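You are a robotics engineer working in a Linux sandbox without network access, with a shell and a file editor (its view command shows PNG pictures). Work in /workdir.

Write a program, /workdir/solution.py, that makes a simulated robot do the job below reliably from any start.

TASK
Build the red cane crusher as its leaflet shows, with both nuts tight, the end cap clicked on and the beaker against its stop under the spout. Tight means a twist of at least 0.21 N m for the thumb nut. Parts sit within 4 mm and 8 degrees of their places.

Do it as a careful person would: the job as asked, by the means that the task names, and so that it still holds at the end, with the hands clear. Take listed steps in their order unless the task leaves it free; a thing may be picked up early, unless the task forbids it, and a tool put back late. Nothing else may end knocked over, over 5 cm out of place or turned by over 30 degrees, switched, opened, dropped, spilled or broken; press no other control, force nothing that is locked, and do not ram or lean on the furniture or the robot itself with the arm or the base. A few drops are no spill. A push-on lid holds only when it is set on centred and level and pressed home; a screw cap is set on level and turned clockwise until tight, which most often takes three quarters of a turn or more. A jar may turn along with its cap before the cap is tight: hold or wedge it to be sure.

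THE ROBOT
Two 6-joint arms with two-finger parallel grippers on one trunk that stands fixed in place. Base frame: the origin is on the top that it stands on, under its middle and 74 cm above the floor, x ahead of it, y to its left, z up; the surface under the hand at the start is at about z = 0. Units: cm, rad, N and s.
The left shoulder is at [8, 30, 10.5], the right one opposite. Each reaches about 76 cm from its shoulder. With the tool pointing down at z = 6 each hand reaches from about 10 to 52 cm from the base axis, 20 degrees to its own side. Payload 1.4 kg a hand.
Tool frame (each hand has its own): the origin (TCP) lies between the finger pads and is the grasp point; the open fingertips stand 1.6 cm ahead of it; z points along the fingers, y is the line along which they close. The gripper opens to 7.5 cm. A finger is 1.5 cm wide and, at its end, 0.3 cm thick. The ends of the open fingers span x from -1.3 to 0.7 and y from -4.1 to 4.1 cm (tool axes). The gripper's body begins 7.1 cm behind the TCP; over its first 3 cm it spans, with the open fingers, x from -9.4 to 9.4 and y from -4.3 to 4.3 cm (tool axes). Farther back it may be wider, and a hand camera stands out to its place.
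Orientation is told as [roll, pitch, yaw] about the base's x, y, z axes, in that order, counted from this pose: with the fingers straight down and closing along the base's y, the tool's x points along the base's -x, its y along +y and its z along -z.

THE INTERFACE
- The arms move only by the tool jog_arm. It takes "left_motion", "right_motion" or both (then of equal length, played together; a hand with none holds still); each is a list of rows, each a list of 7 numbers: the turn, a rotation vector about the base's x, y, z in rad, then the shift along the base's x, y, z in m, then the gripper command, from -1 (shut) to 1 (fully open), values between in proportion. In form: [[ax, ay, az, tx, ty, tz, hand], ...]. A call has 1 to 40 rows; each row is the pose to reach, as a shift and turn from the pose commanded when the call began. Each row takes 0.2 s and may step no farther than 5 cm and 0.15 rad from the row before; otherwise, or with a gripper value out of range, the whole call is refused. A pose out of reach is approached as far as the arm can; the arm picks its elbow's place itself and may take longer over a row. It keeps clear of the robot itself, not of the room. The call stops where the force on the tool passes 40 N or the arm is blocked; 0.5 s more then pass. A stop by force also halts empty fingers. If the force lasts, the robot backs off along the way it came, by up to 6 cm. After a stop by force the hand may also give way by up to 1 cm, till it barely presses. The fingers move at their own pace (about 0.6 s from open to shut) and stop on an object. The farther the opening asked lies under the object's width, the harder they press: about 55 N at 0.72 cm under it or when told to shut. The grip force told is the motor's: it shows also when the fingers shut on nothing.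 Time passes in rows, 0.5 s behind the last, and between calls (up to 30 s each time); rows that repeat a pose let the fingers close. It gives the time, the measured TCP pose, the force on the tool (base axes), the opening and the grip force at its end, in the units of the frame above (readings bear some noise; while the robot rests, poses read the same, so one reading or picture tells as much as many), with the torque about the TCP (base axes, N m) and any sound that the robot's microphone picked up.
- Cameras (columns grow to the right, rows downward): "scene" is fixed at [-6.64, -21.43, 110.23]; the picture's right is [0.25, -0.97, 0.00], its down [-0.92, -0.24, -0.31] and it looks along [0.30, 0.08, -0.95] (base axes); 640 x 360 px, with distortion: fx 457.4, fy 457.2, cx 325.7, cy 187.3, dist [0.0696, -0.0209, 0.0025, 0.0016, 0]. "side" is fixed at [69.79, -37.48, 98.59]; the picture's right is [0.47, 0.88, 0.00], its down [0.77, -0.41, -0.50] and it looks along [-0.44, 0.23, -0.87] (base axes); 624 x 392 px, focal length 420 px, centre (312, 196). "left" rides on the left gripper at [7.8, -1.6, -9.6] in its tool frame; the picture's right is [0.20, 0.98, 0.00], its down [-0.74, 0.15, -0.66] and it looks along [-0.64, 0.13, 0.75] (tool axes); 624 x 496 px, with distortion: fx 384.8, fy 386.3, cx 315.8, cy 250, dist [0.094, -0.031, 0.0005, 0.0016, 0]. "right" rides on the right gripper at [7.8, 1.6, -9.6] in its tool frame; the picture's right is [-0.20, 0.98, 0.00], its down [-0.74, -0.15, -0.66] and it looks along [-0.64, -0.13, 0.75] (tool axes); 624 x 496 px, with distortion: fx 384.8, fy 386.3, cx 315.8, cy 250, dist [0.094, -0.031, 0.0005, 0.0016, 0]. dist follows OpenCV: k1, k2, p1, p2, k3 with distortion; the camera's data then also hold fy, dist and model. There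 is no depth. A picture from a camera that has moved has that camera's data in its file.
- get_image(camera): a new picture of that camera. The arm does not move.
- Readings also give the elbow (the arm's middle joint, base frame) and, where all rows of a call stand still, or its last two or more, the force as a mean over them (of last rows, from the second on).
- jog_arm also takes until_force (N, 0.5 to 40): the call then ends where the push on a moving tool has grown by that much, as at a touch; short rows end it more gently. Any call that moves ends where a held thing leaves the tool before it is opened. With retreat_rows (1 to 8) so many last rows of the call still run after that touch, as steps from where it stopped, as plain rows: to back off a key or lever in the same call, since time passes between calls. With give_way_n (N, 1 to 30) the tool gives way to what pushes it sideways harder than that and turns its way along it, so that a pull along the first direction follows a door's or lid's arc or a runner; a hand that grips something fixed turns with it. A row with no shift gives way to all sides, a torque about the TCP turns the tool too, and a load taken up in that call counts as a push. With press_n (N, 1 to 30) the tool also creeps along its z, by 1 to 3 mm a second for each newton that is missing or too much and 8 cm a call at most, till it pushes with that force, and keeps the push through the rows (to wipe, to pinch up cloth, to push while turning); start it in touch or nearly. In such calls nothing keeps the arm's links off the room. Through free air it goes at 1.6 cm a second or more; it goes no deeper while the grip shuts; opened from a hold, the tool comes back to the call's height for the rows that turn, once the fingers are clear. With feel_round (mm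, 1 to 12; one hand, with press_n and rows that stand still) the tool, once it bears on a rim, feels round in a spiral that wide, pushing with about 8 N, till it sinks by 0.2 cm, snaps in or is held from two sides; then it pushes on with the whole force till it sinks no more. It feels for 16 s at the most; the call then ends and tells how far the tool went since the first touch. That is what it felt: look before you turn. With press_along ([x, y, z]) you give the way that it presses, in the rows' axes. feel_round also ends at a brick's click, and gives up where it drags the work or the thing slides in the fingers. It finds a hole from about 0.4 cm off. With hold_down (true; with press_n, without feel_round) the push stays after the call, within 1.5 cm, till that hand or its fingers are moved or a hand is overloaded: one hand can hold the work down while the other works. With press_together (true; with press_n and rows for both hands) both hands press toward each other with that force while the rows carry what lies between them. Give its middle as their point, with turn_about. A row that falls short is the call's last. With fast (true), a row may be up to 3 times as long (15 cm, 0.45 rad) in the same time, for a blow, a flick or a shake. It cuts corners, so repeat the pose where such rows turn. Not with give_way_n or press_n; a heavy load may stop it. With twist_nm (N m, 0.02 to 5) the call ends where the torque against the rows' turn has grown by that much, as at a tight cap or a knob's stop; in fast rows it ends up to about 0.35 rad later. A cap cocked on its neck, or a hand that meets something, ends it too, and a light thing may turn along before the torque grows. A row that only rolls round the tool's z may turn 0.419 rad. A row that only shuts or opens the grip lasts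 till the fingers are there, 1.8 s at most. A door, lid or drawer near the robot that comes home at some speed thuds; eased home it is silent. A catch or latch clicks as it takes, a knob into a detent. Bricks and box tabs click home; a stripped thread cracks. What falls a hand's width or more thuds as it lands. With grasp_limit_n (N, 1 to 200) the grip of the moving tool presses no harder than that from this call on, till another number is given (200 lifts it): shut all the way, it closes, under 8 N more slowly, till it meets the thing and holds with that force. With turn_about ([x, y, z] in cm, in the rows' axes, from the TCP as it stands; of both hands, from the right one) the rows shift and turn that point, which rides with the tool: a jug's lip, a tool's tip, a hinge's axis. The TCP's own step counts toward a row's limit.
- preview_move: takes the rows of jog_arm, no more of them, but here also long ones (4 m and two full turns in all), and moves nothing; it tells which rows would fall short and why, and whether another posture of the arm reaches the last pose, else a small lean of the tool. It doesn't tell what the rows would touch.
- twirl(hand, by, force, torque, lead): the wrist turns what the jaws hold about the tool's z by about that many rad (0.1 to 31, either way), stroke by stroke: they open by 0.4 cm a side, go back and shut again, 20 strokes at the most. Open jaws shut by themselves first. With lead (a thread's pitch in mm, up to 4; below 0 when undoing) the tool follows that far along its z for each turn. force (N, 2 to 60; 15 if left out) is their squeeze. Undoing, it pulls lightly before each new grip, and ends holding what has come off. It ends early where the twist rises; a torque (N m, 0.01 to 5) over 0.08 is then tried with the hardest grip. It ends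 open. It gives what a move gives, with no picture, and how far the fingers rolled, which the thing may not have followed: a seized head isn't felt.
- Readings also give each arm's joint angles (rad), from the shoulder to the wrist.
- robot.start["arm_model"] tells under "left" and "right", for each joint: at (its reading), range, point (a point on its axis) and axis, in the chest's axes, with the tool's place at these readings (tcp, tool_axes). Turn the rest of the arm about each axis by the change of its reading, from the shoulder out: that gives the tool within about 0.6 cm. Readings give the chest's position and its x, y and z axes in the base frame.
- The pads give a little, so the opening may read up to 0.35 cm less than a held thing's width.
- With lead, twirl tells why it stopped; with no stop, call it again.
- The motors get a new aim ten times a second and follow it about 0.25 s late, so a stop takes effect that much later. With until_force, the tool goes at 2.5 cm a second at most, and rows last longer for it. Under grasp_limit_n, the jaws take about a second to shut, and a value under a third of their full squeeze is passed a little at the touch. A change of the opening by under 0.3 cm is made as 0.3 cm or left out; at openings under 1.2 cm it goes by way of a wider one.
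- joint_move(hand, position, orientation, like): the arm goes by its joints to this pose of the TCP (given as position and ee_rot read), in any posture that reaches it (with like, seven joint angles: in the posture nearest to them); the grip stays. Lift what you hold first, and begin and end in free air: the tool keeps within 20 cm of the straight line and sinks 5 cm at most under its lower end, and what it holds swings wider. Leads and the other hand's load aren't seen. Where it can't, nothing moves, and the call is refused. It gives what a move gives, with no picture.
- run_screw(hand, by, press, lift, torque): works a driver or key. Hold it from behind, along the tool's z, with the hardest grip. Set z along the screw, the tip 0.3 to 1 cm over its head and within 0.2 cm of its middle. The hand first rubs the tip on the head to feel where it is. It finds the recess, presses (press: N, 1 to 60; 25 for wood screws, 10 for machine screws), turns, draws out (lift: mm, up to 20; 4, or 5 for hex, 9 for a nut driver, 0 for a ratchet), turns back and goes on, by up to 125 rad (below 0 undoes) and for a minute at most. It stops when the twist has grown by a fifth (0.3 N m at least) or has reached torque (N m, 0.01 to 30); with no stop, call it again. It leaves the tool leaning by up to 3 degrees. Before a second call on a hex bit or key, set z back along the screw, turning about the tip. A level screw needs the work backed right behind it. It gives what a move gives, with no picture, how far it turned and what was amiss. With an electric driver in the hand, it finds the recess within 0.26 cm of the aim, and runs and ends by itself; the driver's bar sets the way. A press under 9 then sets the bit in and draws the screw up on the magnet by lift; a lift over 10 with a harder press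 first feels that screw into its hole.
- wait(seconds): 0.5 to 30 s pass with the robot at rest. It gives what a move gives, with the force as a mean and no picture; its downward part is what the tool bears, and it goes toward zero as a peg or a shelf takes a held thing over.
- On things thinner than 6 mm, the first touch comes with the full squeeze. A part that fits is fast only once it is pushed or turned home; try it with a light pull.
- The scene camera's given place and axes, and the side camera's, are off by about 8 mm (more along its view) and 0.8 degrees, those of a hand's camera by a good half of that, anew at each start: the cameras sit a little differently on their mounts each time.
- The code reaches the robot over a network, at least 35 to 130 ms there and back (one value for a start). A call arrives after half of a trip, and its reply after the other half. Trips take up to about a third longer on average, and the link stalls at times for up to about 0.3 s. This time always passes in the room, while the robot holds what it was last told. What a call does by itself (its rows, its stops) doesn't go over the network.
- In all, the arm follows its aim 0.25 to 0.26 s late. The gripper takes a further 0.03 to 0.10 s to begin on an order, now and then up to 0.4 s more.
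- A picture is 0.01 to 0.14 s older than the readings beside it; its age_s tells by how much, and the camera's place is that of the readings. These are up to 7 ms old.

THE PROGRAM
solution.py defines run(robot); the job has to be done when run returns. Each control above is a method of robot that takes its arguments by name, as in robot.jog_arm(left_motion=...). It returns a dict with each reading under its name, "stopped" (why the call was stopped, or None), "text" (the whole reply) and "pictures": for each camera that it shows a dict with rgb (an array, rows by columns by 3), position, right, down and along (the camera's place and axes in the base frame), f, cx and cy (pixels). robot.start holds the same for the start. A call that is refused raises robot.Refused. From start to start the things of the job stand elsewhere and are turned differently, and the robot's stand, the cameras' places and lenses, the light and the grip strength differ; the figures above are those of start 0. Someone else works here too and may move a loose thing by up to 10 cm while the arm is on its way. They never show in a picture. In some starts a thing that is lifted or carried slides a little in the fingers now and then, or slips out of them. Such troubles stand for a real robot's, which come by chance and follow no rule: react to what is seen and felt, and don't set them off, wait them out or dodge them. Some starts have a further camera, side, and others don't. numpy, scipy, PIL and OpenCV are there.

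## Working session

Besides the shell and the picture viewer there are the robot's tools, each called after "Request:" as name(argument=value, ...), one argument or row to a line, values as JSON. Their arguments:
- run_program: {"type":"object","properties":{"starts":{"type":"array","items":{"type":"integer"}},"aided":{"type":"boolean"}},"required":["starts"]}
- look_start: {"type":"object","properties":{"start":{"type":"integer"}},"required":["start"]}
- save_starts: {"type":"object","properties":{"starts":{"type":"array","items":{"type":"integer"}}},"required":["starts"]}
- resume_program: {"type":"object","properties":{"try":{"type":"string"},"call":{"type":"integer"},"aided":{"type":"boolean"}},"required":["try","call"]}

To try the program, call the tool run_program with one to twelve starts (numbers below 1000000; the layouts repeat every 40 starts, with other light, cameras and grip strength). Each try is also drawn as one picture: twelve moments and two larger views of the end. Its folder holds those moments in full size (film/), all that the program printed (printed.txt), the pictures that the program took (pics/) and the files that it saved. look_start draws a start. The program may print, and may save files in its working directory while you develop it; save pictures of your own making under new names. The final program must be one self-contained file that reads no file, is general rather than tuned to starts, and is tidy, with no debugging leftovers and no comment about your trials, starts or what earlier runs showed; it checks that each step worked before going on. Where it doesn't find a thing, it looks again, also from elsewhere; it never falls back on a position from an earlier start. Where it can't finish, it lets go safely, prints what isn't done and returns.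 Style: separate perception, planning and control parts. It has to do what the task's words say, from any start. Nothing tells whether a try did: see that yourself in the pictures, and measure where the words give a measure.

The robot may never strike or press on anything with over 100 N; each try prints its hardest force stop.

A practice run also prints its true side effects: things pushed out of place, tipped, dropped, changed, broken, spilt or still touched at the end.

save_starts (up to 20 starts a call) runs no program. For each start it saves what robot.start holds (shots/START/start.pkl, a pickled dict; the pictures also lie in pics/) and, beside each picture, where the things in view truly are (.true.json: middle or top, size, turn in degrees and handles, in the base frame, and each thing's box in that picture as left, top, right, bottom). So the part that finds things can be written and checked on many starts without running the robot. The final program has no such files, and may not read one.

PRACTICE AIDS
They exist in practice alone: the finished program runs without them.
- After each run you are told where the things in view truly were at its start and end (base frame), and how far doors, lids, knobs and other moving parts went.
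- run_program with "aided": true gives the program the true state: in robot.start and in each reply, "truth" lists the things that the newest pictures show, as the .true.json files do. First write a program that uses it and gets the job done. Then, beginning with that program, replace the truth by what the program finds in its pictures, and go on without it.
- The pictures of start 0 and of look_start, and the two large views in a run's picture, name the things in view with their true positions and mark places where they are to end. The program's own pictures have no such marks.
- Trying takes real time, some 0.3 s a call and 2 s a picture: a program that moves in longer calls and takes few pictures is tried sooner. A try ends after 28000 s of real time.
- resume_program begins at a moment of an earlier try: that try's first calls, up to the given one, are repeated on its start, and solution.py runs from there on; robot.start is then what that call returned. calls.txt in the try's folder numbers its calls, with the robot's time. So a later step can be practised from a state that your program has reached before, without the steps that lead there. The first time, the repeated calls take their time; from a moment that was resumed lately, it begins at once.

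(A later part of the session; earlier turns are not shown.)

```bash
cd /workdir; cat src/i_drive.py src/j_hands.py
```

```text
# ======================================================================================================================
# Control: moving the arms
# ======================================================================================================================

class Driver:
    """Moves the arms, keeps their readings and takes their pictures. Postures are true joints unless called read."""
    STIFFNESS = np.array([250.0, 250.0, 250.0, 10.0, 10.0, 10.0])
    LAG = np.array([0.05, 0.1, 0.1, 0.28, 0.25, 0.3]) * DEG

    def __init__(self, robot):
        self.robot, self.readings = robot, dict(robot.start)
        self.lenses = {hand: robot.start["pictures"][hand] for hand in HANDS}
        self.arms, self.drawn = ({hand: Arm(hand) for hand in HANDS} for _ in range(2))
        self.aim = {hand: self.read(hand) for hand in HANDS}
        self.lead = {hand: np.zeros(6) for hand in HANDS}
        self.push = {hand: np.zeros(3) for hand in HANDS}
        self.asked = dict.fromkeys(HANDS, FULL_OPENING)
        self.load = dict.fromkeys(HANDS, 0.0)
        self.wish = {hand: self.joints(hand) for hand in HANDS}

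    def read(self, hand):
        axes = Rotation.from_euler("xyz", self.readings[f"{hand}_ee_rot"]).as_matrix() @ TOOL_DOWN
        return self.drawn[hand].joints_for(pose(self.readings[f"{hand}_position"], axes))

    def joints(self, hand):
        return self.arms[hand].true_joints(self.read(hand), self.load[hand])

    def give(self, hand, q):
        """By how much the load and the push keep the joints from their aims."""
        arm = self.arms[hand]
        pushing = self.push[hand] @ arm.jacobian(q, arm.tool(q)[..., :3, 3])[..., 3:, :] / 100
        return (arm.torques(q, self.load[hand]) - arm.torques(q) - pushing) / self.STIFFNESS

    def relax(self, hand):
        """Aims the arm where it is, so that it neither bears nor presses on anything."""
        q = self.joints(hand)
        self.load[hand], self.push[hand] = 0.0, np.zeros(3)
        self.play(hand, [q] * 2)

    def tool(self, hand):
        return self.arms[hand].tool(self.joints(hand))

    def opening(self, hand):
        return self.readings[f"{hand}_opening"]

    def balls(self, hand):
        return self.arms[hand].balls(self.joints(hand), hand_balls(hand, self.opening(hand)))

    def picture(self, hand):
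        shot = self.robot.get_image(camera=hand)["pictures"][hand]
        frame = Frame(self.tool(hand) @ self.arms[hand].mount(), doubt(0.2 * DEG, 0.08))
        balls = tuple(np.concatenate(both) for both in zip(*[self.balls(h) for h in HANDS]))
        return Picture(shot, hand, self.read(hand), frame, balls)

    def play(self, hand, postures, openings=None, **options):
        """Aims at one posture after the other, 0.2 s each. Returns why the arm stopped early, or None."""
        postures = np.array(postures)
        aims = self.arms[hand].read_joints(postures, self.load[hand]) - self.give(hand, postures)
        for aim, step in zip(aims, np.diff(postures, axis=0, prepend=[self.wish[hand]])):
            self.lead[hand] = np.clip(self.lead[hand] + step, -self.LAG, self.LAG)
            aim[:] = np.clip(aim + self.lead[hand], JOINT_LOW - 0.012, JOINT_HIGH + 0.012)
        self.wish[hand] = postures[-1]
        openings = np.broadcast_to(self.asked[hand] if openings is None else openings, len(aims))
        steps = step_between(*(self.drawn[hand].tool(q) for q in (np.r_[[self.aim[hand]], aims[:-1]], aims)))
        counts = np.ceil(np.maximum(norm(steps[:, :3]) / 0.135, norm(steps[:, 3:]) / 4.5) + 1e-9).astype(int)
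        aims = np.concatenate([np.linspace(a, b, count + 1)[1:]
                               for a, b, count in zip([self.aim[hand], *aims], aims, counts)])
        openings = np.repeat(np.clip(openings, 0, FULL_OPENING), counts)
        for first in range(0, len(aims), 40):
            part = slice(first, first + 40)
            rows = step_between(self.drawn[hand].tool(self.aim[hand]), self.drawn[hand].tool(aims[part]))
            rows = np.c_[rows[:, :3], rows[:, 3:] / 100, 2 * openings[part] / FULL_OPENING - 1]
            reply = self.robot.jog_arm(**{f"{hand}_motion": rows.tolist()}, **options)
            self.readings = {**self.readings, **reply}
            self.aim[hand], self.asked[hand] = aims[part][-1], openings[part][-1]
            stopped = reply["stopped"] or next((key for key in reply if "as far as" in key or "short" in key), None)
            if stopped:
                self.aim[hand], self.wish[hand] = self.read(hand), self.joints(hand)
                return stopped
        return None

    def fingers(self, hand, opening):
        self.play(hand, [self.wish[hand]] * 3, opening)

    def follow(self, hand, way, speed=20.0, opening=None):
        """Goes along postures in free air at about `speed` cm a second, slowing down at each of them."""
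        if len(way) < 2:
            return
        postures = []
        for a, b in zip(way, way[1:]):
            sweep = np.abs(b - a) @ [35, 30, 28, 20, 15, 10]
            count = int(np.ceil(0.62 * sweep / (0.2 * speed))) + 1
            share = np.linspace(0, 1, count + 1)[1:, None]
            postures += list(a + (b - a) * (0.4 * share + 0.6 * share ** 2 * (3 - 2 * share)))
        stopped = self.play(hand, postures + [way[-1]], opening)
        if stopped:
            raise Trouble(f"the {hand} arm stopped on its way ({stopped})")

    def line(self, hand, goal, start=None, step=0.5):
        """The postures that take the tool straight to a pose."""
        arm = self.arms[hand]
        start = arm.tool(self.wish[hand]) if start is None else start
        whole = step_between(start, goal)
        count = int(max(norm(whole[3:]), 12 * norm(whole[:3])) / step) + 1
        q = arm.joints_for(nudged(start, whole * np.linspace(0, 1, count + 1)[1:, None]))
        if arm.room(q).min() < -0.01:
            raise Trouble(f"the {hand} arm cannot reach along its line")
        return q

    def reach(self, hand, goal, speed=5.0):
        """Takes the tool straight to a pose nearby."""
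        stopped = self.play(hand, self.line(hand, goal, step=0.2 * speed))
        if stopped:
            raise Trouble(f"the {hand} arm stopped on its way ({stopped})")

    def lift(self, hand, height, load):
        self.load[hand] = load
        self.reach(hand, shifted(self.tool(hand), height * Z))


PARK = np.array([-1.1, -0.3, 1.25, 1.4, 1.57, 0.0])
FREE = 2.3


class Hands:
    """Moves the hands among the things on the table, and takes and lets go of parts."""

    def __init__(self, robot):
        self.drive, self.rng = Driver(robot), np.random.default_rng(0)
        self.arms, self.scene, self.held = self.drive.arms, None, {}

    def in_tool(self, hand):
        """The held part's pose in the tool frame."""
        return self.arms[hand].mount() @ self.held[hand].frame.at

    def riding(self, hand, *openings):
        balls = [hand_balls(hand, opening) for opening in openings or [self.drive.opening(hand)]]
        if hand in self.held:
            own = self.held[hand].kind.balls
            balls.append(np.c_[carry(self.in_tool(hand), own[:, :3]), own[:, 3]])
        return np.concatenate(balls)

    def balls(self, hand, q=None):
        return self.arms[hand].balls(self.drive.joints(hand) if q is None else q, self.riding(hand))

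    def space(self, hand, *openings, without=()):
        return Space(self.arms[hand], self.riding(hand, *openings), self.scene.solids(without), self.balls(OTHER[hand]))

    def make_room(self, hand, postures):
        """Parks the other arm if it stands near any of the postures."""
        near = Space(self.arms[hand], self.riding(hand), [], self.balls(OTHER[hand]), floor=-99)
        alone = Space(self.arms[hand], self.riding(hand), [], floor=-99)
        if np.any(near.clearance(postures, 3.0) < alone.clearance(postures, 3.0) - 0.01):
            self.go(OTHER[hand], PARK, tidy=False)

    def go(self, hand, goal, opening=None, tidy=True):
        """Takes an arm to a posture, clear of everything; the fingers change their opening in free air."""
        drive, start = self.drive, self.drive.joints(hand)
        if tidy:
            self.make_room(hand, start + (goal - start) * np.linspace(0.2, 1, 9)[:, None])
        openings = [drive.opening(hand)] + [opening] * (opening is not None)
        space, wide = self.space(hand), self.space(hand, *openings)
        if wide.line_is_free(start, goal, np.clip(wide.clearance([start, goal]).min() - 0.05, 0.8, FREE)):
            drive.follow(hand, [start, goal], opening=opening)
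            return
        out = space.way_out(start, 1.0, self.rng)
        out += wide.way_out(out[-1], FREE, self.rng)[1:]
        into = wide.way_out(goal, FREE, self.rng)[::-1]
        try:
            between = wide.path(out[-1], into[0], self.rng)
        except Trouble:
            if not tidy or travel_between(drive.joints(OTHER[hand]), PARK) < 0.1:
                raise
            self.go(OTHER[hand], PARK, tidy=False)
            between = self.space(hand, *openings).path(out[-1], into[0], self.rng)
        drive.follow(hand, out, 7.0)
        drive.follow(hand, between, 14.0 if drive.load[hand] > 0.1 else 20.0, opening)
        drive.follow(hand, into, 7.0)

    def withdraw(self, hand, gap=1.5):
        self.drive.follow(hand, self.space(hand).way_out(self.drive.joints(hand), gap, self.rng), 7.0)

    def approach(self, hand, part, grip, grasp):
        """The opening, and the step back from a grasp, with which the fingers best get round a part."""
        arm, best = self.arms[hand], (-np.inf,)
        up = unit(Z - grasp[:3, 1] * grasp[2, 1])
        backs = [rot_about(grasp[:3, 1], turn) @ unit(share * up - (1 - share) * grasp[:3, 2]) * length
                 for share, turn in ((0, 0), (0.5, 0), (1, 0), (0, 0.5), (0, -0.5)) for length in (5.0, 3.5, 2.5)]
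        steps = np.array([0, 0.15, 0.3, 0.5, 0.75, 1])[:, None, None] * backs
        q = arm.joints_for(shifted(grasp, steps)).reshape(-1, 6)
        for more in (2.0, 1.3, 0.7):
            opening = min(grip.width + more, FULL_OPENING)
            space = Space(arm, hand_balls(hand, opening), self.scene.solids())
            gaps = space.clearance(q, 1.5, SLOPE).reshape(6, -1)
            merits = 3 * np.minimum(gaps.min(0), 0.6) + np.minimum(gaps, 0.9).mean(0) + gaps[-1] + 0.1 * norm(backs)
            merits += 0.1 * more - 0.01 * np.arange(len(backs))
            if merits.max() > best[0]:
                best = merits.max(), gaps[:, merits.argmax()].min(), opening, backs[merits.argmax()]
        if best[1] < -0.15:
            raise Trouble(f"no room for the fingers round the {part.kind.name}")
        return best[2:]

    def close_on(self, hand, part, grip):
        """Shuts the fingers on a part, which from then on rides with the hand's camera."""
        drive, kind = self.drive, part.kind
        drive.fingers(hand, grip.width - (0.3 if kind is BEAKER else 1.0))
        log("closed", kind.name, round(drive.opening(hand) - grip.width, 2), drive.readings[f"{hand}_grip_force"])
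        if not -0.45 < drive.opening(hand) - grip.width < 0.2:
            drive.fingers(hand, min(grip.width + 1.0, FULL_OPENING))
            raise Trouble(f"the fingers did not get the {kind.name}")
        held = inverse(drive.tool(hand)) @ part.frame.world()
        point, axis = carry(held, grip.point), held[:3, 2]
        held = shifted(turn_about(point, rot_onto(axis, unit(axis * [1, 0, 1]))) @ held, -point[1] * Y)
        mount = self.arms[hand].mount()
        turn = np.kron(np.eye(2), mount[:3, :3])
        cov = doubt(np.array([0.7, 2, 0.7]) * DEG, (0.12, 0.05, 0.12))
        cov[:3, :3] += np.outer(axis, axis) * (4 * DEG) ** 2 * (kind.fold > 0)
        part.frame = Frame(inverse(mount) @ held, turn.T @ cov @ turn, Frame(drive.tool(hand) @ mount, None))
        self.scene.parts.remove(part)
        self.held[hand] = part

    def let_go(self, hand, more=0.7):
        """Opens the fingers a little; the part stays where it is."""
        part, at = self.held[hand], self.drive.tool(hand) @ self.in_tool(hand)
        self.drive.relax(hand)
        self.drive.fingers(hand, min(self.drive.opening(hand) + 0.1 + more, FULL_OPENING))
        del self.held[hand]
        part.frame = Frame(at, doubt(3 * DEG, 0.2))
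        self.scene.parts.append(part)
        return part
```

```bash
cd /workdir; cat src/k_work.py
```

```text
def find_in_hand(part, picture, mount):
    """Fits a held part's pose to its hand's picture; it may have slid and swung between the pads. Tells how well the
    two then agree."""
    shape, before, pads = part.kind.shape, part.frame.at, inverse(mount)
    part.frame.parent, kept, picture.frame.cov = picture.frame, picture.frame.cov, None

    def settled(start, reaches):
        part.frame.at = start
        for some in (reaches, (2.5, 2, 1.6)):
            outlines = [Outline(picture, shape, part.frame)]
            settle(outlines, {part.frame: start}, some, keep=False)
        return agreement(outlines)[0], part.frame.at

    fit, at = settled(before, (2.5,))
    if fit < 0.75:
        fit, at = max((fit + 0.05, at), settled(before, (6, 3, 3)), key=lambda found: found[0])
    if fit < 0.6:
        steps, camera = np.arange(-1.0, 1.01, 0.1), picture.frame.at
        shifts = lattice(steps, [0], steps) @ (camera @ pads)[:3, :3].T
        swings = [turn_about(carry(pads, 0.7 * Z), rot_about(pads[:3, 1], angle)) for angle in np.arange(-45, 46, 3) * DEG]
        found = sorted((seek(shape, camera @ swing @ before, [picture], shifts) for swing in swings), key=lambda f: -f[0])
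        for _, start in found[:4]:
            other_fit, other = settled(inverse(camera) @ start, (3, 3))
            if other_fit > fit + 0.1:
                fit, at = other_fit, other
    part.frame.at, picture.frame.cov = at, kept
    log("hold", round(fit, 2), step_between(mount @ before, mount @ at) * [57, 57, 57, 1, 1, 1])
    return fit


def find_crusher(scene, pictures, held=None):
    """Settles the cameras, the crusher with its parts and a held part on pictures. Tells for each part how well it
    agrees with them, and how much of its edges they show."""
    scene.base.frame.cov = doubt(np.array([0.02, 0.02, 0.3]) * DEG, (0.1, 0.1, 0.01))
    loose = [held] if held else []
    things = [scene.base] + loose + [part for part in scene.parts if part.seat]
    priors = {each.frame: each.frame.at for each in pictures + things}
    for picture in pictures:
        picture.frame.cov = doubt(0.5 * DEG, 0.2)
    for reaches in ((14,), (5, 3, 3), (2.5, 2, 1.6)):
        outlines = {}
        for thing in things[:None if reaches[0] < 10 else 1 + len(loose)]:
            screens = scene.screens([thing]) + [s for part in loose if part is not thing for s in part.screens()]
            outlines[thing] = [Outline(picture, thing.kind.shape, thing.frame, screens) for picture in pictures
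                               if picture.faces(thing.middle(), thing.kind.shape.size)]
        settle(sum(outlines.values(), []), priors, reaches, keep=False)
    log("measure", *[f"{t.kind.name[:3]}{o.picture.hand[0]} %.2f/%d" % agreement([o]) for t in things[:1 + len(loose)] for o in outlines[t]],
        "bias", *[step_between(priors[p.frame], p.frame.at) * [57, 57, 57, 1, 1, 1] for p in pictures])
    snap(sum(outlines.values(), []), things[1 if held else -1])
    return {thing: agreement(outlines[thing]) for thing in things}


class Worker(Hands):
    """Takes parts up and fits them, guided by the hands' cameras."""

    def sighted(self, part, picture, span):
        """Corrects a loose part's pose by a fresh picture. Tells how well it then agrees with it."""
        shape, screens, picture.frame.cov = part.kind.shape, self.scene.screens([part]), None
        steps = np.arange(-span, span + 0.01, 0.06)
        at = seek(shape, part.frame.world(), [picture], lattice(steps, steps, [0]), screens)[1]
        flat = abs(at[2, 2]) > 0.997
        cov = doubt(np.array([1, 1, 5] if flat else [4, 4, 5]) * DEG, (0.4, 0.4, 0.15))
        weight, fit, frame = refine(shape, at, [picture], screens, cov, (3, 3, 3, 2.5, 2, 1.6))
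        log("sighted", part.kind.name, carry(frame.at, shape.middle) - part.middle(), round(weight), fit)
        if fit > 0.5:
            part.frame = frame
        return fit

    def pick(self, part, leg):
        hand, drive = leg.hand, self.drive
        grasp = part.frame.world() @ leg.hold
        opening, back = self.approach(hand, part, leg.grip, grasp)
        self.go(hand, self.arms[hand].joints_for(shifted(grasp, back)), opening)
        for share, span in ((0.3, 1.0), (0.0, 0.3)):
            before = part.frame.world()
            if self.sighted(part, drive.picture(hand), span) < 0.5:
                raise Trouble(f"the {part.kind.name} is not where it was")
            grasp = follows(part.kind, before, part.frame.world(), leg.grip.point) @ grasp
            drive.reach(hand, shifted(grasp, share * back))
        log("at grasp", step_between(drive.tool(hand), grasp)[3:])
        self.close_on(hand, part, leg.grip)
        drive.lift(hand, 2.5, part.kind.mass)

    def check_hold(self, hand):
        """Finds the held part's pose in the fingers; returns the picture that told it."""
        picture = self.drive.picture(hand)
        find_in_hand(self.held[hand], picture, self.arms[hand].mount())
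        return picture

    def put(self, hand, rest):
        """Sets the held part down on the table."""
        drive, arm, kind = self.drive, self.arms[hand], self.held[hand].kind
        self.check_hold(hand)
        turns = np.zeros(1) if kind.fold == 1 else np.arange(72) * np.pi / 36
        tool = best_pose(arm, self.scene.solids(), self.in_tool(hand), drive.opening(hand), rest[0] @ spin(turns),
                         (0.1 * Z, 2.5 * Z)) @ inverse(self.in_tool(hand))
        self.go(hand, arm.joints_for(shifted(tool, 2.5 * Z)))
        drive.reach(hand, shifted(tool, -0.25 * Z), 3.0)
        log("put", step_between(tool, drive.tool(hand))[3:])
        part = self.let_go(hand, 0.5)
        drive.play(hand, [drive.wish[hand]] * 4)
        part.frame.at = rest[1]
        return part


class Fitting:
    """Brings the part that a hand holds into its seat, while the other hand's camera watches."""

    def __init__(self, worker, hand, seat):
        self.worker, self.hand, self.seat = worker, hand, seat
        self.drive, self.scene, self.arm, self.part = worker.drive, worker.scene, worker.arms[hand], worker.held[hand]
        self.out = self.scene.base.frame.at[:3, :3] @ seat.out
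        self.seated, self.watched = None, False

    def mesh_turn(self, at):
        """The least turn with which a gear in a pose meshes with the gear on the long shaft."""
        mate = next((part for part in self.scene.parts if part.kind is GEAR and part.seat
                     and part.seat.shaft is ROLL_SEATS[0]), None)
        if mate is None or self.seat.kind is not GEAR:
            return 0.0
        between = np.arctan2(*(at[:3, 3] - mate.middle())[1::-1])
        return wrap(2 * between - yaw_of(mate.frame.world()) - yaw_of(at) + np.pi / 12, np.pi / 6)

    def posture(self, distance):
        return self.arm.joints_for(shifted(self.seated, distance * self.out))

    def arrive(self):
        """Takes the part to where it waits before the first gate, and the other camera to a view of it."""
        worker, hand, seat = self.worker, self.hand, self.seat
        worker.check_hold(hand)
        turns = np.zeros(1) if seat.kind.fold == 1 else np.arange(48) * np.pi / 24
        poses = self.scene.base.frame.at @ pose(seat.place) @ spin(turns)
        poses = poses @ spin(np.array([self.mesh_turn(at) for at in poses]))
        at = best_pose(self.arm, self.scene.solids(), worker.in_tool(hand), self.drive.opening(hand), poses,
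                       way_in(self.scene, seat))
        self.seated = at @ inverse(worker.in_tool(hand))
        waiting = np.array([self.posture(seat.gates[0] + more) for more in (0.8, 1.1, 1.4, 1.7)])
        merits = worker.space(hand).clearance(waiting, 0.8) + 0.02 * np.arange(4) * (self.arm.room(waiting) > 0.04)
        worker.go(hand, waiting[merits.argmax()])
        self.watch(at)

    def watch(self, at):
        worker, hand, other, seat = self.worker, self.hand, OTHER[self.hand], self.seat
        postures = [self.drive.joints(hand), self.posture(seat.gates[0] / 2), self.posture(seat.drop)]
        middles, radii = (np.concatenate(each) for each in zip(*[worker.balls(hand, q) for q in postures]))
        space = Space(worker.arms[other], hand_balls(other, FULL_OPENING), self.scene.solids(), (middles, radii))
        places = [(x, 0, 0) for x, _ in STUDS] if seat.kind is PLATE else heading(np.arange(4) * np.pi / 2) * 0.7
        points = np.concatenate([carry(at, places) + (gate + more) * self.out
                                 for gate, more in ((seat.gates[0], 0.8), (seat.gates[0], 0.0), (seat.gates[-1], 0.0))])
        eye = carry(self.drive.tool(hand), self.arm.mount()[:3, 3])
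        q = side_view(space, self.drive.lenses[other], self.drive.balls(hand), points, eye, self.scene.screens(),
                      self.drive.joints(other), worker.rng)
        self.watched = q is not None
        if self.watched and travel_between(q, self.drive.joints(other)) > 0.02:
            worker.go(other, q, FULL_OPENING, tidy=False)

    def measure(self, gate):
        """Finds in fresh pictures the tool's pose, as the arm's model has it, in which the part is seated."""
        part, seat, base = self.part, self.seat, self.scene.base
        pictures = [self.worker.check_hold(self.hand)]
        if self.watched:
            pictures.append(self.drive.picture(OTHER[self.hand]))
        modelled = pictures[0].frame.at
        found = find_crusher(self.scene, pictures, part)
        into_model = modelled @ inverse(pictures[0].frame.at)
        goal = base.frame.at @ pose(seat.place)
        if seat.shaft and gate == seat.gates[0]:
            top = seat.place[2] + gate - seat.shaft.place[2]
            goal = shifted(goal, (carry(self.scene.fitted(seat.shaft).frame.world(), top * Z) - goal[:3, 3]) * [1, 1, 0])
        at = inverse(goal) @ part.frame.world()
        log("off", at[:3, 3], "tilt", at[:2, 2] / DEG, "yaw", yaw_of(at) / DEG)
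        move = follows(part.kind, part.frame.world(), goal, (0, 0, 0))
        move = turn_about(goal[:3, 3], rot_about(Z, self.mesh_turn(move @ part.frame.world()))) @ move
        self.seated = into_model @ move @ inverse(into_model) @ self.drive.tool(self.hand)

    def offset(self):
        """How far the part has still to go along its way, and its shift across the way."""
        origin = self.worker.in_tool(self.hand)[:3, 3]
        offset = carry(self.drive.tool(self.hand), origin) - carry(self.seated, origin)
        return offset @ self.out, offset - (offset @ self.out) * self.out

    def slide(self, distance):
        """Moves the part on to a distance from its seat, a short way at a time, till something stops it."""
        while True:
            aim = max(distance, self.offset()[0] - 1.8)
            self.drive.reach(self.hand, shifted(self.seated, aim * self.out), 3.5)
            log("slide", aim, *self.offset(), self.drive.readings[self.hand + "_ft_force"])
            if aim == distance or self.offset()[0] > aim + 1.0:
                return

    def enter(self, gate):
        """Gets the part past one of its seat's gates."""
        drive, hand, seat, trim = self.drive, self.hand, self.seat, np.zeros(3)
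        first = gate == seat.gates[0]
        if not first:
            self.slide(gate + 0.5)
        for attempt in range(12):
            if attempt % 2 == 0 and (first or attempt or seat.kind in (GEAR, PLATE)):
                self.measure(gate)
            top = next((h for h in (1.2, 0.9, 0.6) if self.arm.room(self.posture(gate + h)) > 0.02), 0.4)
            top, low = gate + min(top, 1.2 if first else 0.6), max(gate - 0.7, seat.drop - 0.2)
            up = drive.line(hand, shifted(self.seated, trim + top * self.out), step=0.7)
            down = drive.line(hand, shifted(self.seated, trim + low * self.out), self.arm.tool(up[-1]), 0.5)
            drive.play(hand, [*up, up[-1], *down])
            if gate - 0.35 <= self.offset()[0] < gate - 0.05:
                drive.reach(hand, shifted(self.seated, trim + (low - 0.35) * self.out), 2.5)
            left, aside = self.offset()
            log("peck", gate, left, aside, drive.readings[hand + "_ft_force"], drive.opening(hand))
            if left < gate - 0.35:
                return
            trim -= 0.5 * aside
        raise Trouble(f"the {seat.kind.name} does not go in")

    def insert(self):
        self.arrive()
        for gate in self.seat.gates:
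            self.enter(gate)
        self.slide(self.seat.drop - 0.25)
        if self.seat.kind is CAP:
            self.press()

    def press(self):
        """Pushes the part home, harder and harder, till it clicks."""
        drive, hand = self.drive, self.hand
        for force in range(6, 40, 4):
            drive.push[hand] = -force * self.out
            drive.play(hand, [self.posture(0.0)] * 3)
            log("press", force, *self.offset(), drive.readings[hand + "_ft_force"], drive.aim[hand] - drive.read(hand), drive.readings["text"][-150:])
            if "click" in drive.readings["text"]:
                return

    def release(self):
        part, base = self.worker.let_go(self.hand), self.scene.base
        at = pose(self.seat.place) @ spin(yaw_of(inverse(base.frame.at) @ part.frame.at))
        part.frame, part.seat = Frame(at, doubt(np.array([2, 2, 3]) * DEG, (0.15, 0.15, 0.3)), base.frame), self.seat
        self.worker.withdraw(self.hand)
        self.scene.parts.remove(part), self.scene.parts.append(part)
        found = find_crusher(self.scene, [self.drive.picture(hand) for hand in HANDS])
        log("VERIFY", part.kind.name, *found[part], step_between(at, part.frame.at) * [57, 57, 57, 1, 1, 1])
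        part.frame.at = pose(self.seat.place) @ spin(yaw_of(part.frame.at))
        part.frame.cov = doubt(np.array([0.5, 0.5, 3]) * DEG, 0.05)


class Screwing:
    """Turns a thumb nut down its stud, stroke by stroke, with a leaning hand."""
    OPEN, TWIST = 4.1, 0.42

    def __init__(self, worker, nut):
        self.worker, self.drive, self.scene, self.nut = worker, worker.drive, worker.scene, nut
        self.at = self.scene.base.frame.at @ pose((*nut.seat.place[:2], PLATE_TOP + 0.2))
        solids = self.scene.solids([nut])
        plans = {hand: longest_stroke(Space(worker.arms[hand], hand_balls(hand, self.OPEN), solids), self.at)
                 for hand in HANDS}
        self.hand = min(plans, key=lambda hand: plans[hand][0])
        self.tools = plans[self.hand][1]
        if self.tools is None:
            raise Trouble("no hand can turn the thumb nut")
        self.arm = worker.arms[self.hand]
        log("stroke", self.hand, 7.5 * (len(self.tools) - 1), np.arccos(-self.tools[0][2, 2]) / DEG, plans[self.hand][0])

    def sight(self):
        """Finds the nut's height over the plate, and sets the stroke about the nut as the hand's camera sees it."""
        picture = self.drive.picture(self.hand)
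        modelled, self.nut.frame.cov = picture.frame.at, doubt(np.array([0.5, 0.5, 1]) * DEG, (0.03, 0.03, 0.3))
        find_crusher(self.scene, [picture])
        at = modelled @ inverse(picture.frame.at) @ self.scene.base.frame.at
        shift = carry(at, (*self.nut.seat.place[:2], PLATE_TOP + 0.2)) - self.at[:3, 3]
        self.at, self.tools = shifted(self.at, shift), shifted(self.tools, shift)
        log("nut", shift, self.nut.frame.at[2, 3] - PLATE_TOP)
        return self.nut.frame.at[2, 3] - PLATE_TOP

    def arrive(self):
        worker, grasp = self.worker, self.tools[len(self.tools) // 2]
        worker.make_room(self.hand, self.arm.joints_for(self.tools))
        back = worker.approach(self.hand, self.nut, NUT.grips[0], grasp)[1]
        worker.go(self.hand, self.arm.joints_for(shifted(grasp, back)), self.OPEN)
        self.sight()
        self.drive.reach(self.hand, self.tools[len(self.tools) // 2])
        self.swing_back()

    def postures(self, step):
        """The stroke's postures, a step of turn apart."""
        turns = -np.arange(0, (len(self.tools) - 1) * np.pi / 24, step)
        return self.arm.joints_for(turn_about(self.at[:3, 3], rot_about(Z, turns)) @ self.tools[0])

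    def swing_back(self):
        """Opens the fingers and takes them back to the stroke's start."""
        self.drive.relax(self.hand)
        self.drive.fingers(self.hand, self.OPEN)
        postures = self.postures(7.5 * DEG)
        self.drive.play(self.hand, postures[travel_between(postures, self.drive.joints(self.hand)).argmin()::-1])

    def grip(self):
        self.drive.fingers(self.hand, 2.0)
        if not 2.4 < self.drive.opening(self.hand) < 3.2:
            self.drive.fingers(self.hand, self.OPEN)
            raise Trouble("the fingers did not get the thumb nut")

    def twist(self):
        return self.drive.readings[f"{self.hand}_moment"][2]

    def run_down(self):
        """Turns the nut till it bears on the plate. Returns the twist that the arm reads when the nut runs free."""
        free, height, turned = [0.05], self.sight(), 0.0
        for _ in range(90):
            self.grip()
            stopped = self.drive.play(self.hand, self.postures((6 if height > 0.25 else 3) * DEG), twist_nm=0.25)
            free += [self.twist()] * (not stopped)
            self.swing_back()
            turned += len(self.tools) * np.pi / 24
            if stopped or turned > 2.5 * np.pi:
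                before, height, turned = height, self.sight(), 0.0
                if stopped and height < 0.1:
                    return np.median(free)
                if not stopped and height > max(before - 0.04, 0.3):
                    break
        raise Trouble("the thumb nut does not run down its stud")

    def tighten(self):
        self.arrive()
        wanted = self.run_down() + self.TWIST
        for _ in range(4):
            self.grip()
            for posture in self.postures(2 * DEG):
                if self.drive.play(self.hand, [posture] * 2) or self.twist() > wanted:
                    break
            twist = self.twist()
            log("twist", twist, wanted)
            self.drive.relax(self.hand)
            self.drive.fingers(self.hand, self.OPEN)
            if twist > wanted:
                self.nut.frame.at, self.nut.frame.cov = pose((*self.nut.seat.place[:2], PLATE_TOP)), doubt(0.01, 0.03)
                return
            self.swing_back()
        raise Trouble("the thumb nut does not get tight")
```

```bash
cd /workdir; cat tmp/s1.py; echo ------; cat tmp/d5.py; echo ------; cat dev/devrun.py; echo -----; cat tmp/e2.py; echo ----; cat tmp/e4.py; cat mk.sh; cat dev/lib.py; cat dev/off.py; cat tmp/t9.py
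```

```text
PARK=np.array([-1.1,-0.3,1.25,1.4,1.57,0])
def run(robot):
    robot=Spy(robot);d=Driver(robot);rng=np.random.default_rng(1);t0=time.time()
    for h in HANDS:
        t=d.tool(h);az=-SIDE[h]*d.joints(h)[0]
        d.play(h,d.line(h,nudged(t,np.r_[-0.45*heading(az+np.pi/2),-2,0,13]),step=2))
    def space(h): return Space(d.arms[h],hand_balls(h,7.5),[block((43,90),(-100,100),(0,27.5))],d.balls(OTHER[h]),floor=19)
    def go(h,q): d.follow(h,space(h).path(d.joints(h),q,rng))
    def cells(x0,x1,y0,y1,z=2.):
        c=Chart((x0,y0),(x1,y1),3.).points(z).reshape(-1,3);return c[np.min([norm(c[:,:2]-k) for k in((0,0),(6,30),(6,-30))],0)>6]
    P=[]
    def look(h,*groups):
        V=[]
        for c,n,dist,early in groups: V+=plan_views(space(h),d.lenses[h],c,n,dist,rng,earlier=early,tries=500)
        for q in in_short_order(d.joints(h),V):
            try: go(h,q)
            except Trouble as e: print(e);continue
            P.append(d.picture(h))
    go('left',PARK)
    look('right',(cells(18,42,-25,36,8.),4,(36,55),[]))
    (bx,by),ang=find_tray(P)
    base=np.r_[cells(bx-7,bx+7,by-8,by+8,8.)];leaf=np.array([(50+z/2,by+y,z) for y in range(-4,30,5) for z in (3,10,17,24)])
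    for h,n,lo,hi in(('right',11,-56,12),('left',14,-2,61)):
        look(h,(base,4,(24,48),[]),(leaf,4,(26,55),[]),(cells(5,57,by+lo,by+hi),n,(26,48),P))
        if h=='right': go(h,PARK)
    print(len(P),'pictures %.0f s real, %.0f cpu; tray %.1f %.1f %.0f'%(time.time()-t0,time.process_time(),bx,by,ang/DEG))
------
exec(open('/workdir/tmp/t9.py').read().split("if __name__")[0])
for s in map(int,sys.argv[1:]):
    P,M,C,b=anchored(s);S=loadS(s);S.wood=wood_hues(P);t=time.process_time();lf=open(f'/workdir/tmp/L{s}.txt','w');log=lambda *a:print(*a,file=lf,flush=True)
    for p in P: p.frame.cov=None
    spots,dim=spots_in(S,P,(3,b[1,3]-58),(60,b[1,3]+62));n=0
    for tint,x in spots:
        k=kinds_at(S,tint,x)
        if k and tint!='busy': m=identify(S,P,x,k,tint!='red');n+=1;accept(S,m,.72,70) or log('no',tint,x,m.part and m.part.kind.name,round(m.evidence,0),round(m.fit,2))
    left=[(tint,x) for tint,x in spots if kinds_at(S,tint,x)]
    print(s,'%.0fs'%(time.process_time()-t),n,[k.name[:3] for k in S.missing()],len(left),' '.join('%s%.0f,%.0f'%(t[:2],*x[:2]) for t,x in left[:20]),flush=True)
------
import sys,pickle,time,os,importlib.util,traceback,glob
def load():
    spec=importlib.util.spec_from_file_location('crusher',BUILD);m=importlib.util.module_from_spec(spec);sys.modules['crusher']=m;spec.loader.exec_module(m);return m
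LOG=open('log.txt','w')
def devlog(*a):
    print(*[np.round(x,2) if isinstance(x,(np.ndarray,float)) else x for x in a],file=LOG,flush=True)
class Spy:
    """counts calls, keeps the metadata of pictures"""
    def __init__(s,r): s.r=r;s.start=r.start;s.Refused=r.Refused;s.n=0;s.last=r.start;s.meta=[];s.drive=None;s.rec=[];s.truth=r.start.get('truth')
    def __getattr__(s,k):
        f=getattr(s.r,k)
        def call(**a):
            r=f(**a);s.n+=1
            if k=='get_image':
                c=a['camera'];s.truth=r.get('truth');s.meta.append(dict(n=s.n,cam=c,lens={x:y for x,y in r['pictures'][c].items() if x!='rgb'},last={x:y for x,y in s.last.items() if x not in('pictures','truth','text','arm_model')},truth=r.get('truth')))
                pickle.dump(s.meta,open('meta.pkl','wb'))
            else:
                s.last=r
                odd=[(x,r[x]) for x in r if not x.startswith(('left_','right_','time_s','text','pictures','truth','chest','head')) and r[x] and 'joints allow' not in x and 'stops so far' not in x and 'stopped in' not in x]
                if odd: devlog('  !',s.n,k,odd)
            return r
        return call
def which_start(robot):
    p=np.r_[robot.start['left_position'],robot.start['right_position']]
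    T=pickle.load(open('/workdir/tmp/startpos.pkl','rb'));return min(T,key=lambda s:norm(T[s]-p))
def unpack_scene(d):
    K={k.name:k for k in COUNTS};S=Scene(Part(BASE,Frame(d['base'],None)),d['wood'] if isinstance(d['wood'],tuple) else tuple(tuple(d['wood'][h]) for h in HANDS))
    S.boards=[(BOARDS[k],Frame(a,None)) for k,a in d['boards']];S.stands=[(STAND,Frame(a,None)) for a in d['stands']];S.clutter=[Solid(*c) for c in d['clutter']]
    S.parts=[Part(K[n],Frame(grounded(S,K[n],a),doubt(3*DEG,.2))) for n,a in d['parts']];return S
def dev_setup(robot,H):
    s=which_start(robot);d=pickle.load(open(f'/workdir/tmp/scene{s}.pkl','rb'))
    for h in HANDS:
        t=H.drive.tool(h);az=-SIDE[h]*H.drive.joints(h)[0]
        H.drive.play(h,H.drive.line(h,nudged(t,np.r_[-0.45*heading(az+np.pi/2),-2,0,13]),step=2))
    for h in HANDS: H.arms[h].values=d['values'][h].copy()
    H.scene=unpack_scene(d);devlog('start',s,os.getcwd());return s
NPIC=[0]
def snap(outlines,part):
    """drawn outlines, one panel a picture"""
    ims=[];name=part.kind.name[:3];centre=part.middle() if part.kind in(PLATE,CRANK) else part.frame.world()[:3,3];half=max(4.5,min(12,1.2*part.kind.shape.size))
    for p in dict.fromkeys(o.picture for o in outlines):
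        if centre is None: c,k=p.size/2,1.
        else: c,dep=p.project(centre);k=250/(half*p.focal[0]/dep)
        A=np.array([[-k,0,250+k*c[0]],[0,-k,250+k*c[1]]]);im=cv2.warpAffine((255*(p.rgb[:,:,::-1]/255.)**0.8).astype(np.uint8),A,(500,500),flags=cv2.INTER_CUBIC)
        for o in outlines:
            if o.picture is p and len(o.rows):
                for x in o.lay()[1]@A[:,:2].T+A[:,2]: cv2.circle(im,tuple(np.round(x*16).astype(int)),11,(255,255,0),-1,cv2.LINE_AA,4)
        ims.append(im)
    NPIC[0]+=1;devlog('  v%03d'%NPIC[0]);ims and cv2.imwrite('v%03d_%s.jpg'%(NPIC[0],name),np.hstack(ims))
REC=[]
def record(drive):
    play=drive.play
    def logged(hand,*a,**k):
        r=play(hand,*a,**k);R=drive.readings
        REC.append(dict(hand=hand,aim=drive.aim[hand].copy(),read=drive.read(hand),f=R[hand+'_ft_force'],m=R[hand+'_moment'],load=drive.load[hand],stop=r,t=R['time_s']));pickle.dump(REC,open('rec.pkl','wb'));return r
    drive.play=logged
def save_state(W,robot,tag):
    """checkpoint for resume_program"""
    S=W.scene;d=W.drive
    part=lambda p:(p.kind.name,p.frame.at,p.frame.cov,SEATS.index(p.seat) if p.seat else None)
    st=dict(values={h:W.arms[h].values for h in HANDS},base=S.base.frame.at,wood=S.wood,boards=[(1 if len(sh.fine)>1 else -1,f.at) for sh,f in S.boards],stands=[f.at for _,f in S.stands],clutter=[(c.at,c.half,c.round) for c in S.clutter],parts=[],
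        full=[part(p) for p in S.parts],held={h:part(p) for h,p in W.held.items()},drive={k:getattr(d,k) for k in('aim','lead','push','asked','load','wish','readings','lenses')},more={k:getattr(W,k) for k in('seated','width') if hasattr(W,k)})
    st['drive']['readings']={k:v for k,v in d.readings.items() if k not in('pictures','truth','arm_model')}
    pickle.dump(st,open('ck_%03d_%s.pkl'%(robot.n,tag),'wb'));devlog('== checkpoint',robot.n,tag,'t=%.0f cpu=%.0f'%(d.readings['time_s'],time.process_time()))
def resume(robot,f):
    st=pickle.load(open(glob.glob('/workdir/runs/'+f+'*.pkl')[0],'rb'));K={k.name:k for k in COUNTS}
    robot.start=dict(st['drive']['readings'],pictures=st['drive']['lenses']);robot.last=robot.start;robot.n=int(f.split('ck_')[1][:3]);W=Worker(robot);S=W.scene=unpack_scene(st)
    for h in HANDS: W.arms[h].values=st['values'][h]
    vars(W.drive).update(st['drive']);vars(W).update(st['more'])
    S.parts=[Part(K[n],Frame(a,c,S.base.frame if k is not None else None),None if k is None else SEATS[k]) for n,a,c,k in st['full']]
    W.held={h:Part(K[n],Frame(a,c,Frame(W.drive.tool(h)@W.arms[h].mount(),None))) for h,(n,a,c,k) in st['held'].items()};return W
-----
def do_seat(W,robot,k):
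    S=W.scene;seat=SEATS[k]
    while True:
        for part in sorted([p for p in S.parts if p.kind is seat.kind and not p.seat],key=lambda p:norm(p.middle()-S.base.middle())-99*p.frame.at[2,2]):
            try: leg=Handling(W.arms,S,part).first_leg(seat);break
            except Trouble as e: log(e)
        else: raise Trouble('no plan %d'%k)
        h=leg.hand;log('LEG',k,seat.kind.name,h,np.arctan2(-leg.hold[2,0],-leg.hold[2,2])/DEG,leg.grip.point,leg.rest is not None)
        W.pick(part,leg)
        if leg.rest is None: break
        W.put(h,leg.rest)
    F=Fitting(W,h,seat)
    if seat.kind is NUT: F.arrive();F.measure(seat.gates[0]);W.seated=F.seated;save_state(W,robot,'nut%d'%k);raise Trouble('at nut')
    F.insert();F.release();save_state(W,robot,'done%d'%k)
def run(robot):
    robot=Spy(robot);W=Worker(robot);d=W.drive;record(d);s=dev_setup(robot,W)
    try:
        for k in range(13): do_seat(W,robot,k)
    except Trouble as e: print(k,e)
----
exec(open('/workdir/tmp/e2.py').read().split('def run(')[0].replace("    if seat.kind is NUT:","    if 0:").replace("F.release();","F.release();seat.kind is NUT and Screwing(W,S.fitted(seat)).tighten();"))
def run(robot):
    robot=Spy(robot);W=resume(robot,'020_start3/ck_289');d=W.drive;record(d);S=W.scene

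    for k in (14,15,16,17,18,19):
        try: do_seat(W,robot,k)
        except Trouble as e:
            print(k,e)
            if W.held: break
#!/bin/bash
# mk.sh FILE : dev build; solution.py loads the concatenated sources as module M and runs FILE
cd /workdir; mkdir -p build; B=/workdir/build/b$(date +%d%H%M%S).py; cat src/*.py > $B
(echo "import os;os.environ['OMP_NUM_THREADS']='1';os.environ['OPENBLAS_NUM_THREADS']='1'"; echo "BUILD='$B'"; cat dev/devrun.py; echo "M=load();M.log=devlog;M.snap=snap;globals().update({k:v for k,v in vars(M).items() if not k.startswith('__')});cv2.setNumThreads(1);np.set_printoptions(precision=2,suppress=True,linewidth=200)"; cat $1) > solution.py
python3 -m py_compile solution.py $B
import sys,pickle,glob,time,os
os.environ['OMP_NUM_THREADS']='1'
sys.path.insert(0,'/workdir');sys.path.insert(0,'/workdir/tmp')
from mont import mont
from truth import truth
exec(compile(''.join(open(f).read() for f in sorted(glob.glob('/workdir/src/*.py'))),'/workdir/tmp/all.py','exec'))
open('/workdir/tmp/all.py','w').write(''.join(open(f).read() for f in sorted(glob.glob('/workdir/src/*.py'))))
cv2.setNumThreads(1)
np.set_printoptions(precision=2,suppress=True,linewidth=170)
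NOM={h:Arm(h) for h in HANDS}
def rpy(e): return Rotation.from_euler('xyz',e).as_matrix()@TOOL_DOWN
def old(run):
    out=[]
    for f in sorted(glob.glob(f'/workdir/runs/{run}/p*.pkl')):
        d=pickle.load(open(f,'rb'))
        if d['cam'] in HANDS and d['tag']!='grip':
            L=d['last'];d['q']={h:NOM[h].joints_for(pose(L[h+'_position'],rpy(L[h+'_ee_rot']))) for h in HANDS};d['shot']=d['r']['pictures'][d['cam']];out.append(d)
    return out
def oldpic(d,M,cov=doubt(.12*DEG,.05)):
    h=d['cam'];B=[M[k].balls(M[k].true_joints(d['q'][k]),hand_balls(k,d['last'][k+'_opening'])) for k in HANDS]
    return Picture(d['shot'],h,d['q'][h],Frame(M[h].camera(d['q'][h])[0],cov),tuple(np.concatenate(b) for b in zip(*B)))
def models(): return {h:Arm(h) for h in HANDS}
def showm(M):
    for h in HANDS: v=M[h].values;print('  ',h,'off',v[:6]/DEG,'sag',v[6:12]/DEG,'mount',v[12:15]/DEG,v[15:18],'foot',v[18:21]/DEG,v[21:])
def loadK(s):
    D=old(f'005_start{s}')+(old(f'008_start{s}') if s!=22 else [])
    a,b,cams,sup,*_=pickle.load(open(f'/workdir/tmp/K{s}.pkl','rb'));M=models();M['left'].values=a;M['right'].values=b
    P=[oldpic(d,M) for d in D]
    for p,c,n in zip(P,cams,sup):
        if n>60: p.frame.at=c;p.frame.cov=doubt(.05*DEG,.03)
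        p.n=n
    return P,M
def tri(obs):
    A=0;b=0
    for p,px in obs:
        r=unit(p.frame.at[:3,:3]@np.r_[p.slopes([px])[0],1]);m=np.eye(3)-np.outer(r,r);A=A+m;b=b+m@p.eye()
    x=np.linalg.solve(A,b);return x,max(norm(p.project(x)[0]-px) for p,px in obs)
def draw(o,size=300,pad=1.15,mark=True,r=12):
    pts,px,n,w=o.lay();c=(px.min(0)+px.max(0))/2;half=max(12,(px.max(0)-px.min(0)).max()/2*pad);k=size/2/half
    M=np.array([[-k,0,size/2+k*c[0]],[0,-k,size/2+k*c[1]]]);im=cv2.warpAffine((255*(o.picture.rgb[:,:,::-1]/255.)**0.8).astype(np.uint8),M,(size,size),flags=cv2.INTER_CUBIC)
    if mark:
        for p in px@M[:,:2].T+M[:,2]: cv2.circle(im,tuple(np.round(p*16).astype(int)),r,(255,255,0),-1,cv2.LINE_AA,4)
    return im

def survey(run,M=None):
    """pictures of a dev run, as the program would have them"""
    M=M or models();P=[]
    meta=pickle.load(open(f'/workdir/runs/{run}/meta.pkl','rb'));files=sorted(glob.glob(f'/workdir/runs/{run}/pics/*.png'));files=[f for f in files if not os.path.basename(f).startswith('000')]
    assert len(files)==len(meta),(len(files),len(meta))
    for m,f in zip(meta,files):
        L=m['last'];q={h:NOM[h].joints_for(pose(L[h+'_position'],rpy(L[h+'_ee_rot']))) for h in HANDS}
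        d=dict(cam=m['cam'],last=L,q=q,shot=dict(m['lens'],rgb=cv2.imread(f)[:,:,::-1].copy()))
        P.append(oldpic(d,M))
    return P,M
def sheet(P,cols=6,scale=.42,out='/workdir/tmp/a.png'):
    ims=[]
    for k,p in enumerate(P):
        im=np.ascontiguousarray((p if isinstance(p,np.ndarray) else p.rgb)[::-1,::-1,::-1]);cv2.putText(im,str(k),(5,45),0,1.6,(0,255,255),3);ims.append(im)
    mont(ims,cols,out,scale)
def calib(run):
    """survey pictures with their (cached) unanchored calibration"""
    P,M=survey(run);f=f'/workdir/tmp/U{run}.pkl'
    if not os.path.exists(f):
        C=Calibration(M,P);pickle.dump((M['left'].values,M['right'].values,{k:v for k,v in vars(C).items() if k not in('arms','pictures')}),open(f,'wb'));return P,M,C
    M['left'].values,M['right'].values,v=pickle.load(open(f,'rb'));C=Calibration.__new__(Calibration);vars(C).update(v,arms=M,pictures=P);C._place_cameras();return P,M,C
def tbase(s):
    b=[t for t in truth(s%40) if t['name']=='crusher base'][0];return b['centre'][:2],b['yaw']
def anchored(s):
    run=f'012_start{s}';P,M=survey(run)
    M['left'].values,M['right'].values,v,b=pickle.load(open(f'/workdir/tmp/A{run}.pkl','rb'));C=Calibration.__new__(Calibration);vars(C).update(v,arms=M,pictures=P);C._place_cameras();return P,M,C,b
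def gauge(s,b):
    c,y=tbase(s);return b@inverse(pose((*c,0))@spin(y*DEG))
def crops(P,x,n=3,half=9,size=380):
    x=np.array(x,float);c=[p for p in P if p.shows(x+np.array([[0,0,0],[2,2,0],[-2,-2,0],[2,-2,0],[-2,2,0]]),15).all()];c.sort(key=lambda p:norm(p.eye()-x));out=[]
    for p in c[:n]:
        px,d=p.project(x);k=size/2/(half*p.focal[0]/d)
        out.append(cv2.warpAffine((255*(p.rgb[:,:,::-1]/255.)**0.8).astype(np.uint8),np.array([[-k,0,size/2+k*px[0]],[0,-k,size/2+k*px[1]]]),(size,size),flags=cv2.INTER_CUBIC))
    return out+[np.zeros((size,size,3),np.uint8)]*(n-len(out))
"""offline use of checkpoints"""
exec(open('/workdir/dev/lib.py').read())
_s=open('/workdir/dev/devrun.py').read().replace("LOG=open('log.txt','w')","LOG=sys.stdout");exec(_s);log=devlog
class Dummy:
    Refused=Exception
def ck(f): return resume(Dummy(),f)
exec(open('/workdir/dev/lib.py').read())
TN={'brass bush':BUSH,'short roll':SHORT_ROLL,'long roll':LONG_ROLL,'spacer sleeve':SLEEVE,'top plate':PLATE,'gear':GEAR,'juice beaker':BEAKER}
def report(s,S,b):
    G=gauge(s,b);bad=[];err=[]
    for t in truth(s%40):
        if t['name'] in TN:
            c=carry(G,t['centre']);c=[(norm(p.middle()-c),np.arccos(.999999*p.frame.at[2,2])/DEG) for p in S.parts if p.kind is TN[t['name']]]
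            e,tl=min(c) if c else (99,0)
            if e>1.5 or abs(tl-t['tilt'])>8: bad.append(f"{t['name']}@{t['centre']}/{t['tilt']:.0f}: {e:.1f},{tl:.0f}")
    miss=[k.name for k,n in COUNTS.items() if sum(p.kind is k for p in S.parts)!=n]
    odd=[f'{p.kind.name}/{np.arccos(.999999*p.frame.at[2,2])/DEG:.0f}' for p in S.parts if p.kind in(NUT,CAP,CRANK,GEAR) and p.frame.at[2,2]<.98]
    return f'{bad} missing {miss} {odd}'
def loadS(s):
    S=pickle.load(open(f'/workdir/tmp/S{s}.pkl','rb'));S.base.kind=BASE;return S
if __name__=='__main__':
  for s in map(int,sys.argv[1:]):
    P,M,C,b=anchored(s);t=time.process_time();S=loadS(s);lf=open(f'/workdir/tmp/L{s}.txt','w');log=lambda *a:print(*a,file=lf,flush=True)
    import cProfile;pr=cProfile.Profile();s==19 and pr.enable();sp,dim=find_parts(S,P,(3,b[1,3]-58),(60,b[1,3]+60),.62);pr.disable();s==19 and pr.dump_stats('tmp/prof')
    print(s,'%.0fs'%(time.process_time()-t),report(s,S,b),flush=True)
    pickle.dump([(p.kind.name,p.frame.at) for p in S.parts],open(f'/workdir/tmp/D{s}.pkl','wb'))
```

```bash
cd /workdir; cp -r src bak/src_ctx7a; cat > tmp/m1.py <<'E'
exec(open('/workdir/dev/lib.py').read())
P,M,C,b=anchored(8)
ims=[]
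for k in (10,16,30,38):
    p=P[k];im=p.rgb.copy();m=p.clear_of_robot()==0;im[m]=im[m]//2+[100,0,0];ims.append(im)
sheet(ims,4,.6)
E
python3 tmp/m1.py; cat dev/sub.py; cat tmp/t8.py; cat tmp/mkscene.py; cat tmp/truth.py
```

```text
def sub(f,a,b,n=1):
    f=f if '/' in f else [x for x in __import__('glob').glob('/workdir/src/%s*.py'%f)][0]
    s=open(f).read();assert a in s,(f,a);open(f,'w').write(s.replace(a,b) if n==0 else s.replace(a,b,n))
def between(f,a,b,new):
    """replace from the start of a up to (not including) b; b None = to the end"""
    f=f if '/' in f else [x for x in __import__('glob').glob('/workdir/src/%s*.py'%f)][0]
    s=open(f).read();i=s.index(a);j=len(s) if b is None else s.index(b,i+1);open(f,'w').write(s[:i]+new+s[j:])
exec(open('/workdir/dev/lib.py').read())
for s in map(int,sys.argv[1:]):
    P,M,C,b=anchored(s);t=time.process_time()
    S=Scene(Part(BASE,Frame(b,None)),wood_hues(P));find_fixtures(S,P)
    print(s,'%.0fs'%(time.process_time()-t),' '.join('%.0f,%.0f,%.0f:%.2f'%(f.at[0,3],f.at[1,3]-b[1,3],yaw_of(f.at)/DEG,agreement([Outline(p,sh,f,S.screens()[21:]) for p in best_views(P,carry(f.at,sh.middle),12,10,())])[0]) for sh,f in S.boards+S.stands),[tuple(np.r_[c.at[:2,3]-(0,b[1,3]),c.half[:2]].round().astype(int).tolist()) for c in S.clutter if c.half[2]>2])
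    pickle.dump(S,open(f'/workdir/tmp/S{s}.pkl','wb'))
exec(open('/workdir/tmp/t9.py').read().split("if __name__")[0])
pos={}
for s in range(40):
    d=pickle.load(open(f'/workdir/shots/{s}/start.pkl','rb'));pos[s]=np.r_[d['left_position'],d['right_position']]
pickle.dump(pos,open('/workdir/tmp/startpos.pkl','wb'))
for s in (3,8,12,15,16,18,19,21,23,30,34,37):
    l,r,v,b=pickle.load(open(f'/workdir/tmp/A012_start{s}.pkl','rb'));S=loadS(s);G=gauge(s,b);parts=pickle.load(open(f'/workdir/tmp/D{s}.pkl','rb'));K={k.name:k for k in COUNTS}
    for t in truth(s):
        if t['name'] in TN:
            k=TN[t['name']];c=carry(G,t['centre'])
            if all(norm(carry(a,K[n].shape.middle)-c)>1.8 for n,a in parts):
                R=rot_about(Z,(t['yaw']-90*(t['tilt']>5))*DEG+yaw_of(G))@rot_about(Y,t['tilt']*DEG);parts.append((k.name,pose(c-R@k.shape.middle,R)));print(s,'patched',k.name,t['tilt'])
    pickle.dump(dict(values={'left':l,'right':r},base=b,wood=S.wood,boards=[(1 if len(sh.fine)>1 else -1,f.at) for sh,f in S.boards],stands=[f.at for _,f in S.stands],clutter=[(c.at,c.half,c.round) for c in S.clutter],parts=parts),open(f'/workdir/tmp/scene{s}.pkl','wb'))
import json,glob,os
def truth(s):
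    things={}
    for c in ['scene','side','left','right']:
        p=f'/workdir/shots/{s}/pics/000_{c}.true.json'
        if os.path.exists(p):
            for t in json.load(open(p))['things']:
                things[(t['name'],tuple(t['centre']))]=t
    return list(things.values())
if __name__=='__main__':
    for s in range(40):
        T=truth(s)
        b=[t for t in T if t['name']=='crusher base'][0]
        print(s,'base',b['centre'][:2],b['yaw'],len(T),'|',[(t['name'],t['centre'],t['yaw'],t['tilt']) for t in T if t['tilt']>5 or (t['foot_top_z'][0]<0.9 and t['name']!='crusher base')])
    names={}
    for s in range(40):
        for t in truth(s): names.setdefault((t['name'],tuple(t['size'])),0); names[(t['name'],tuple(t['size']))]+=1
    print(names)
```

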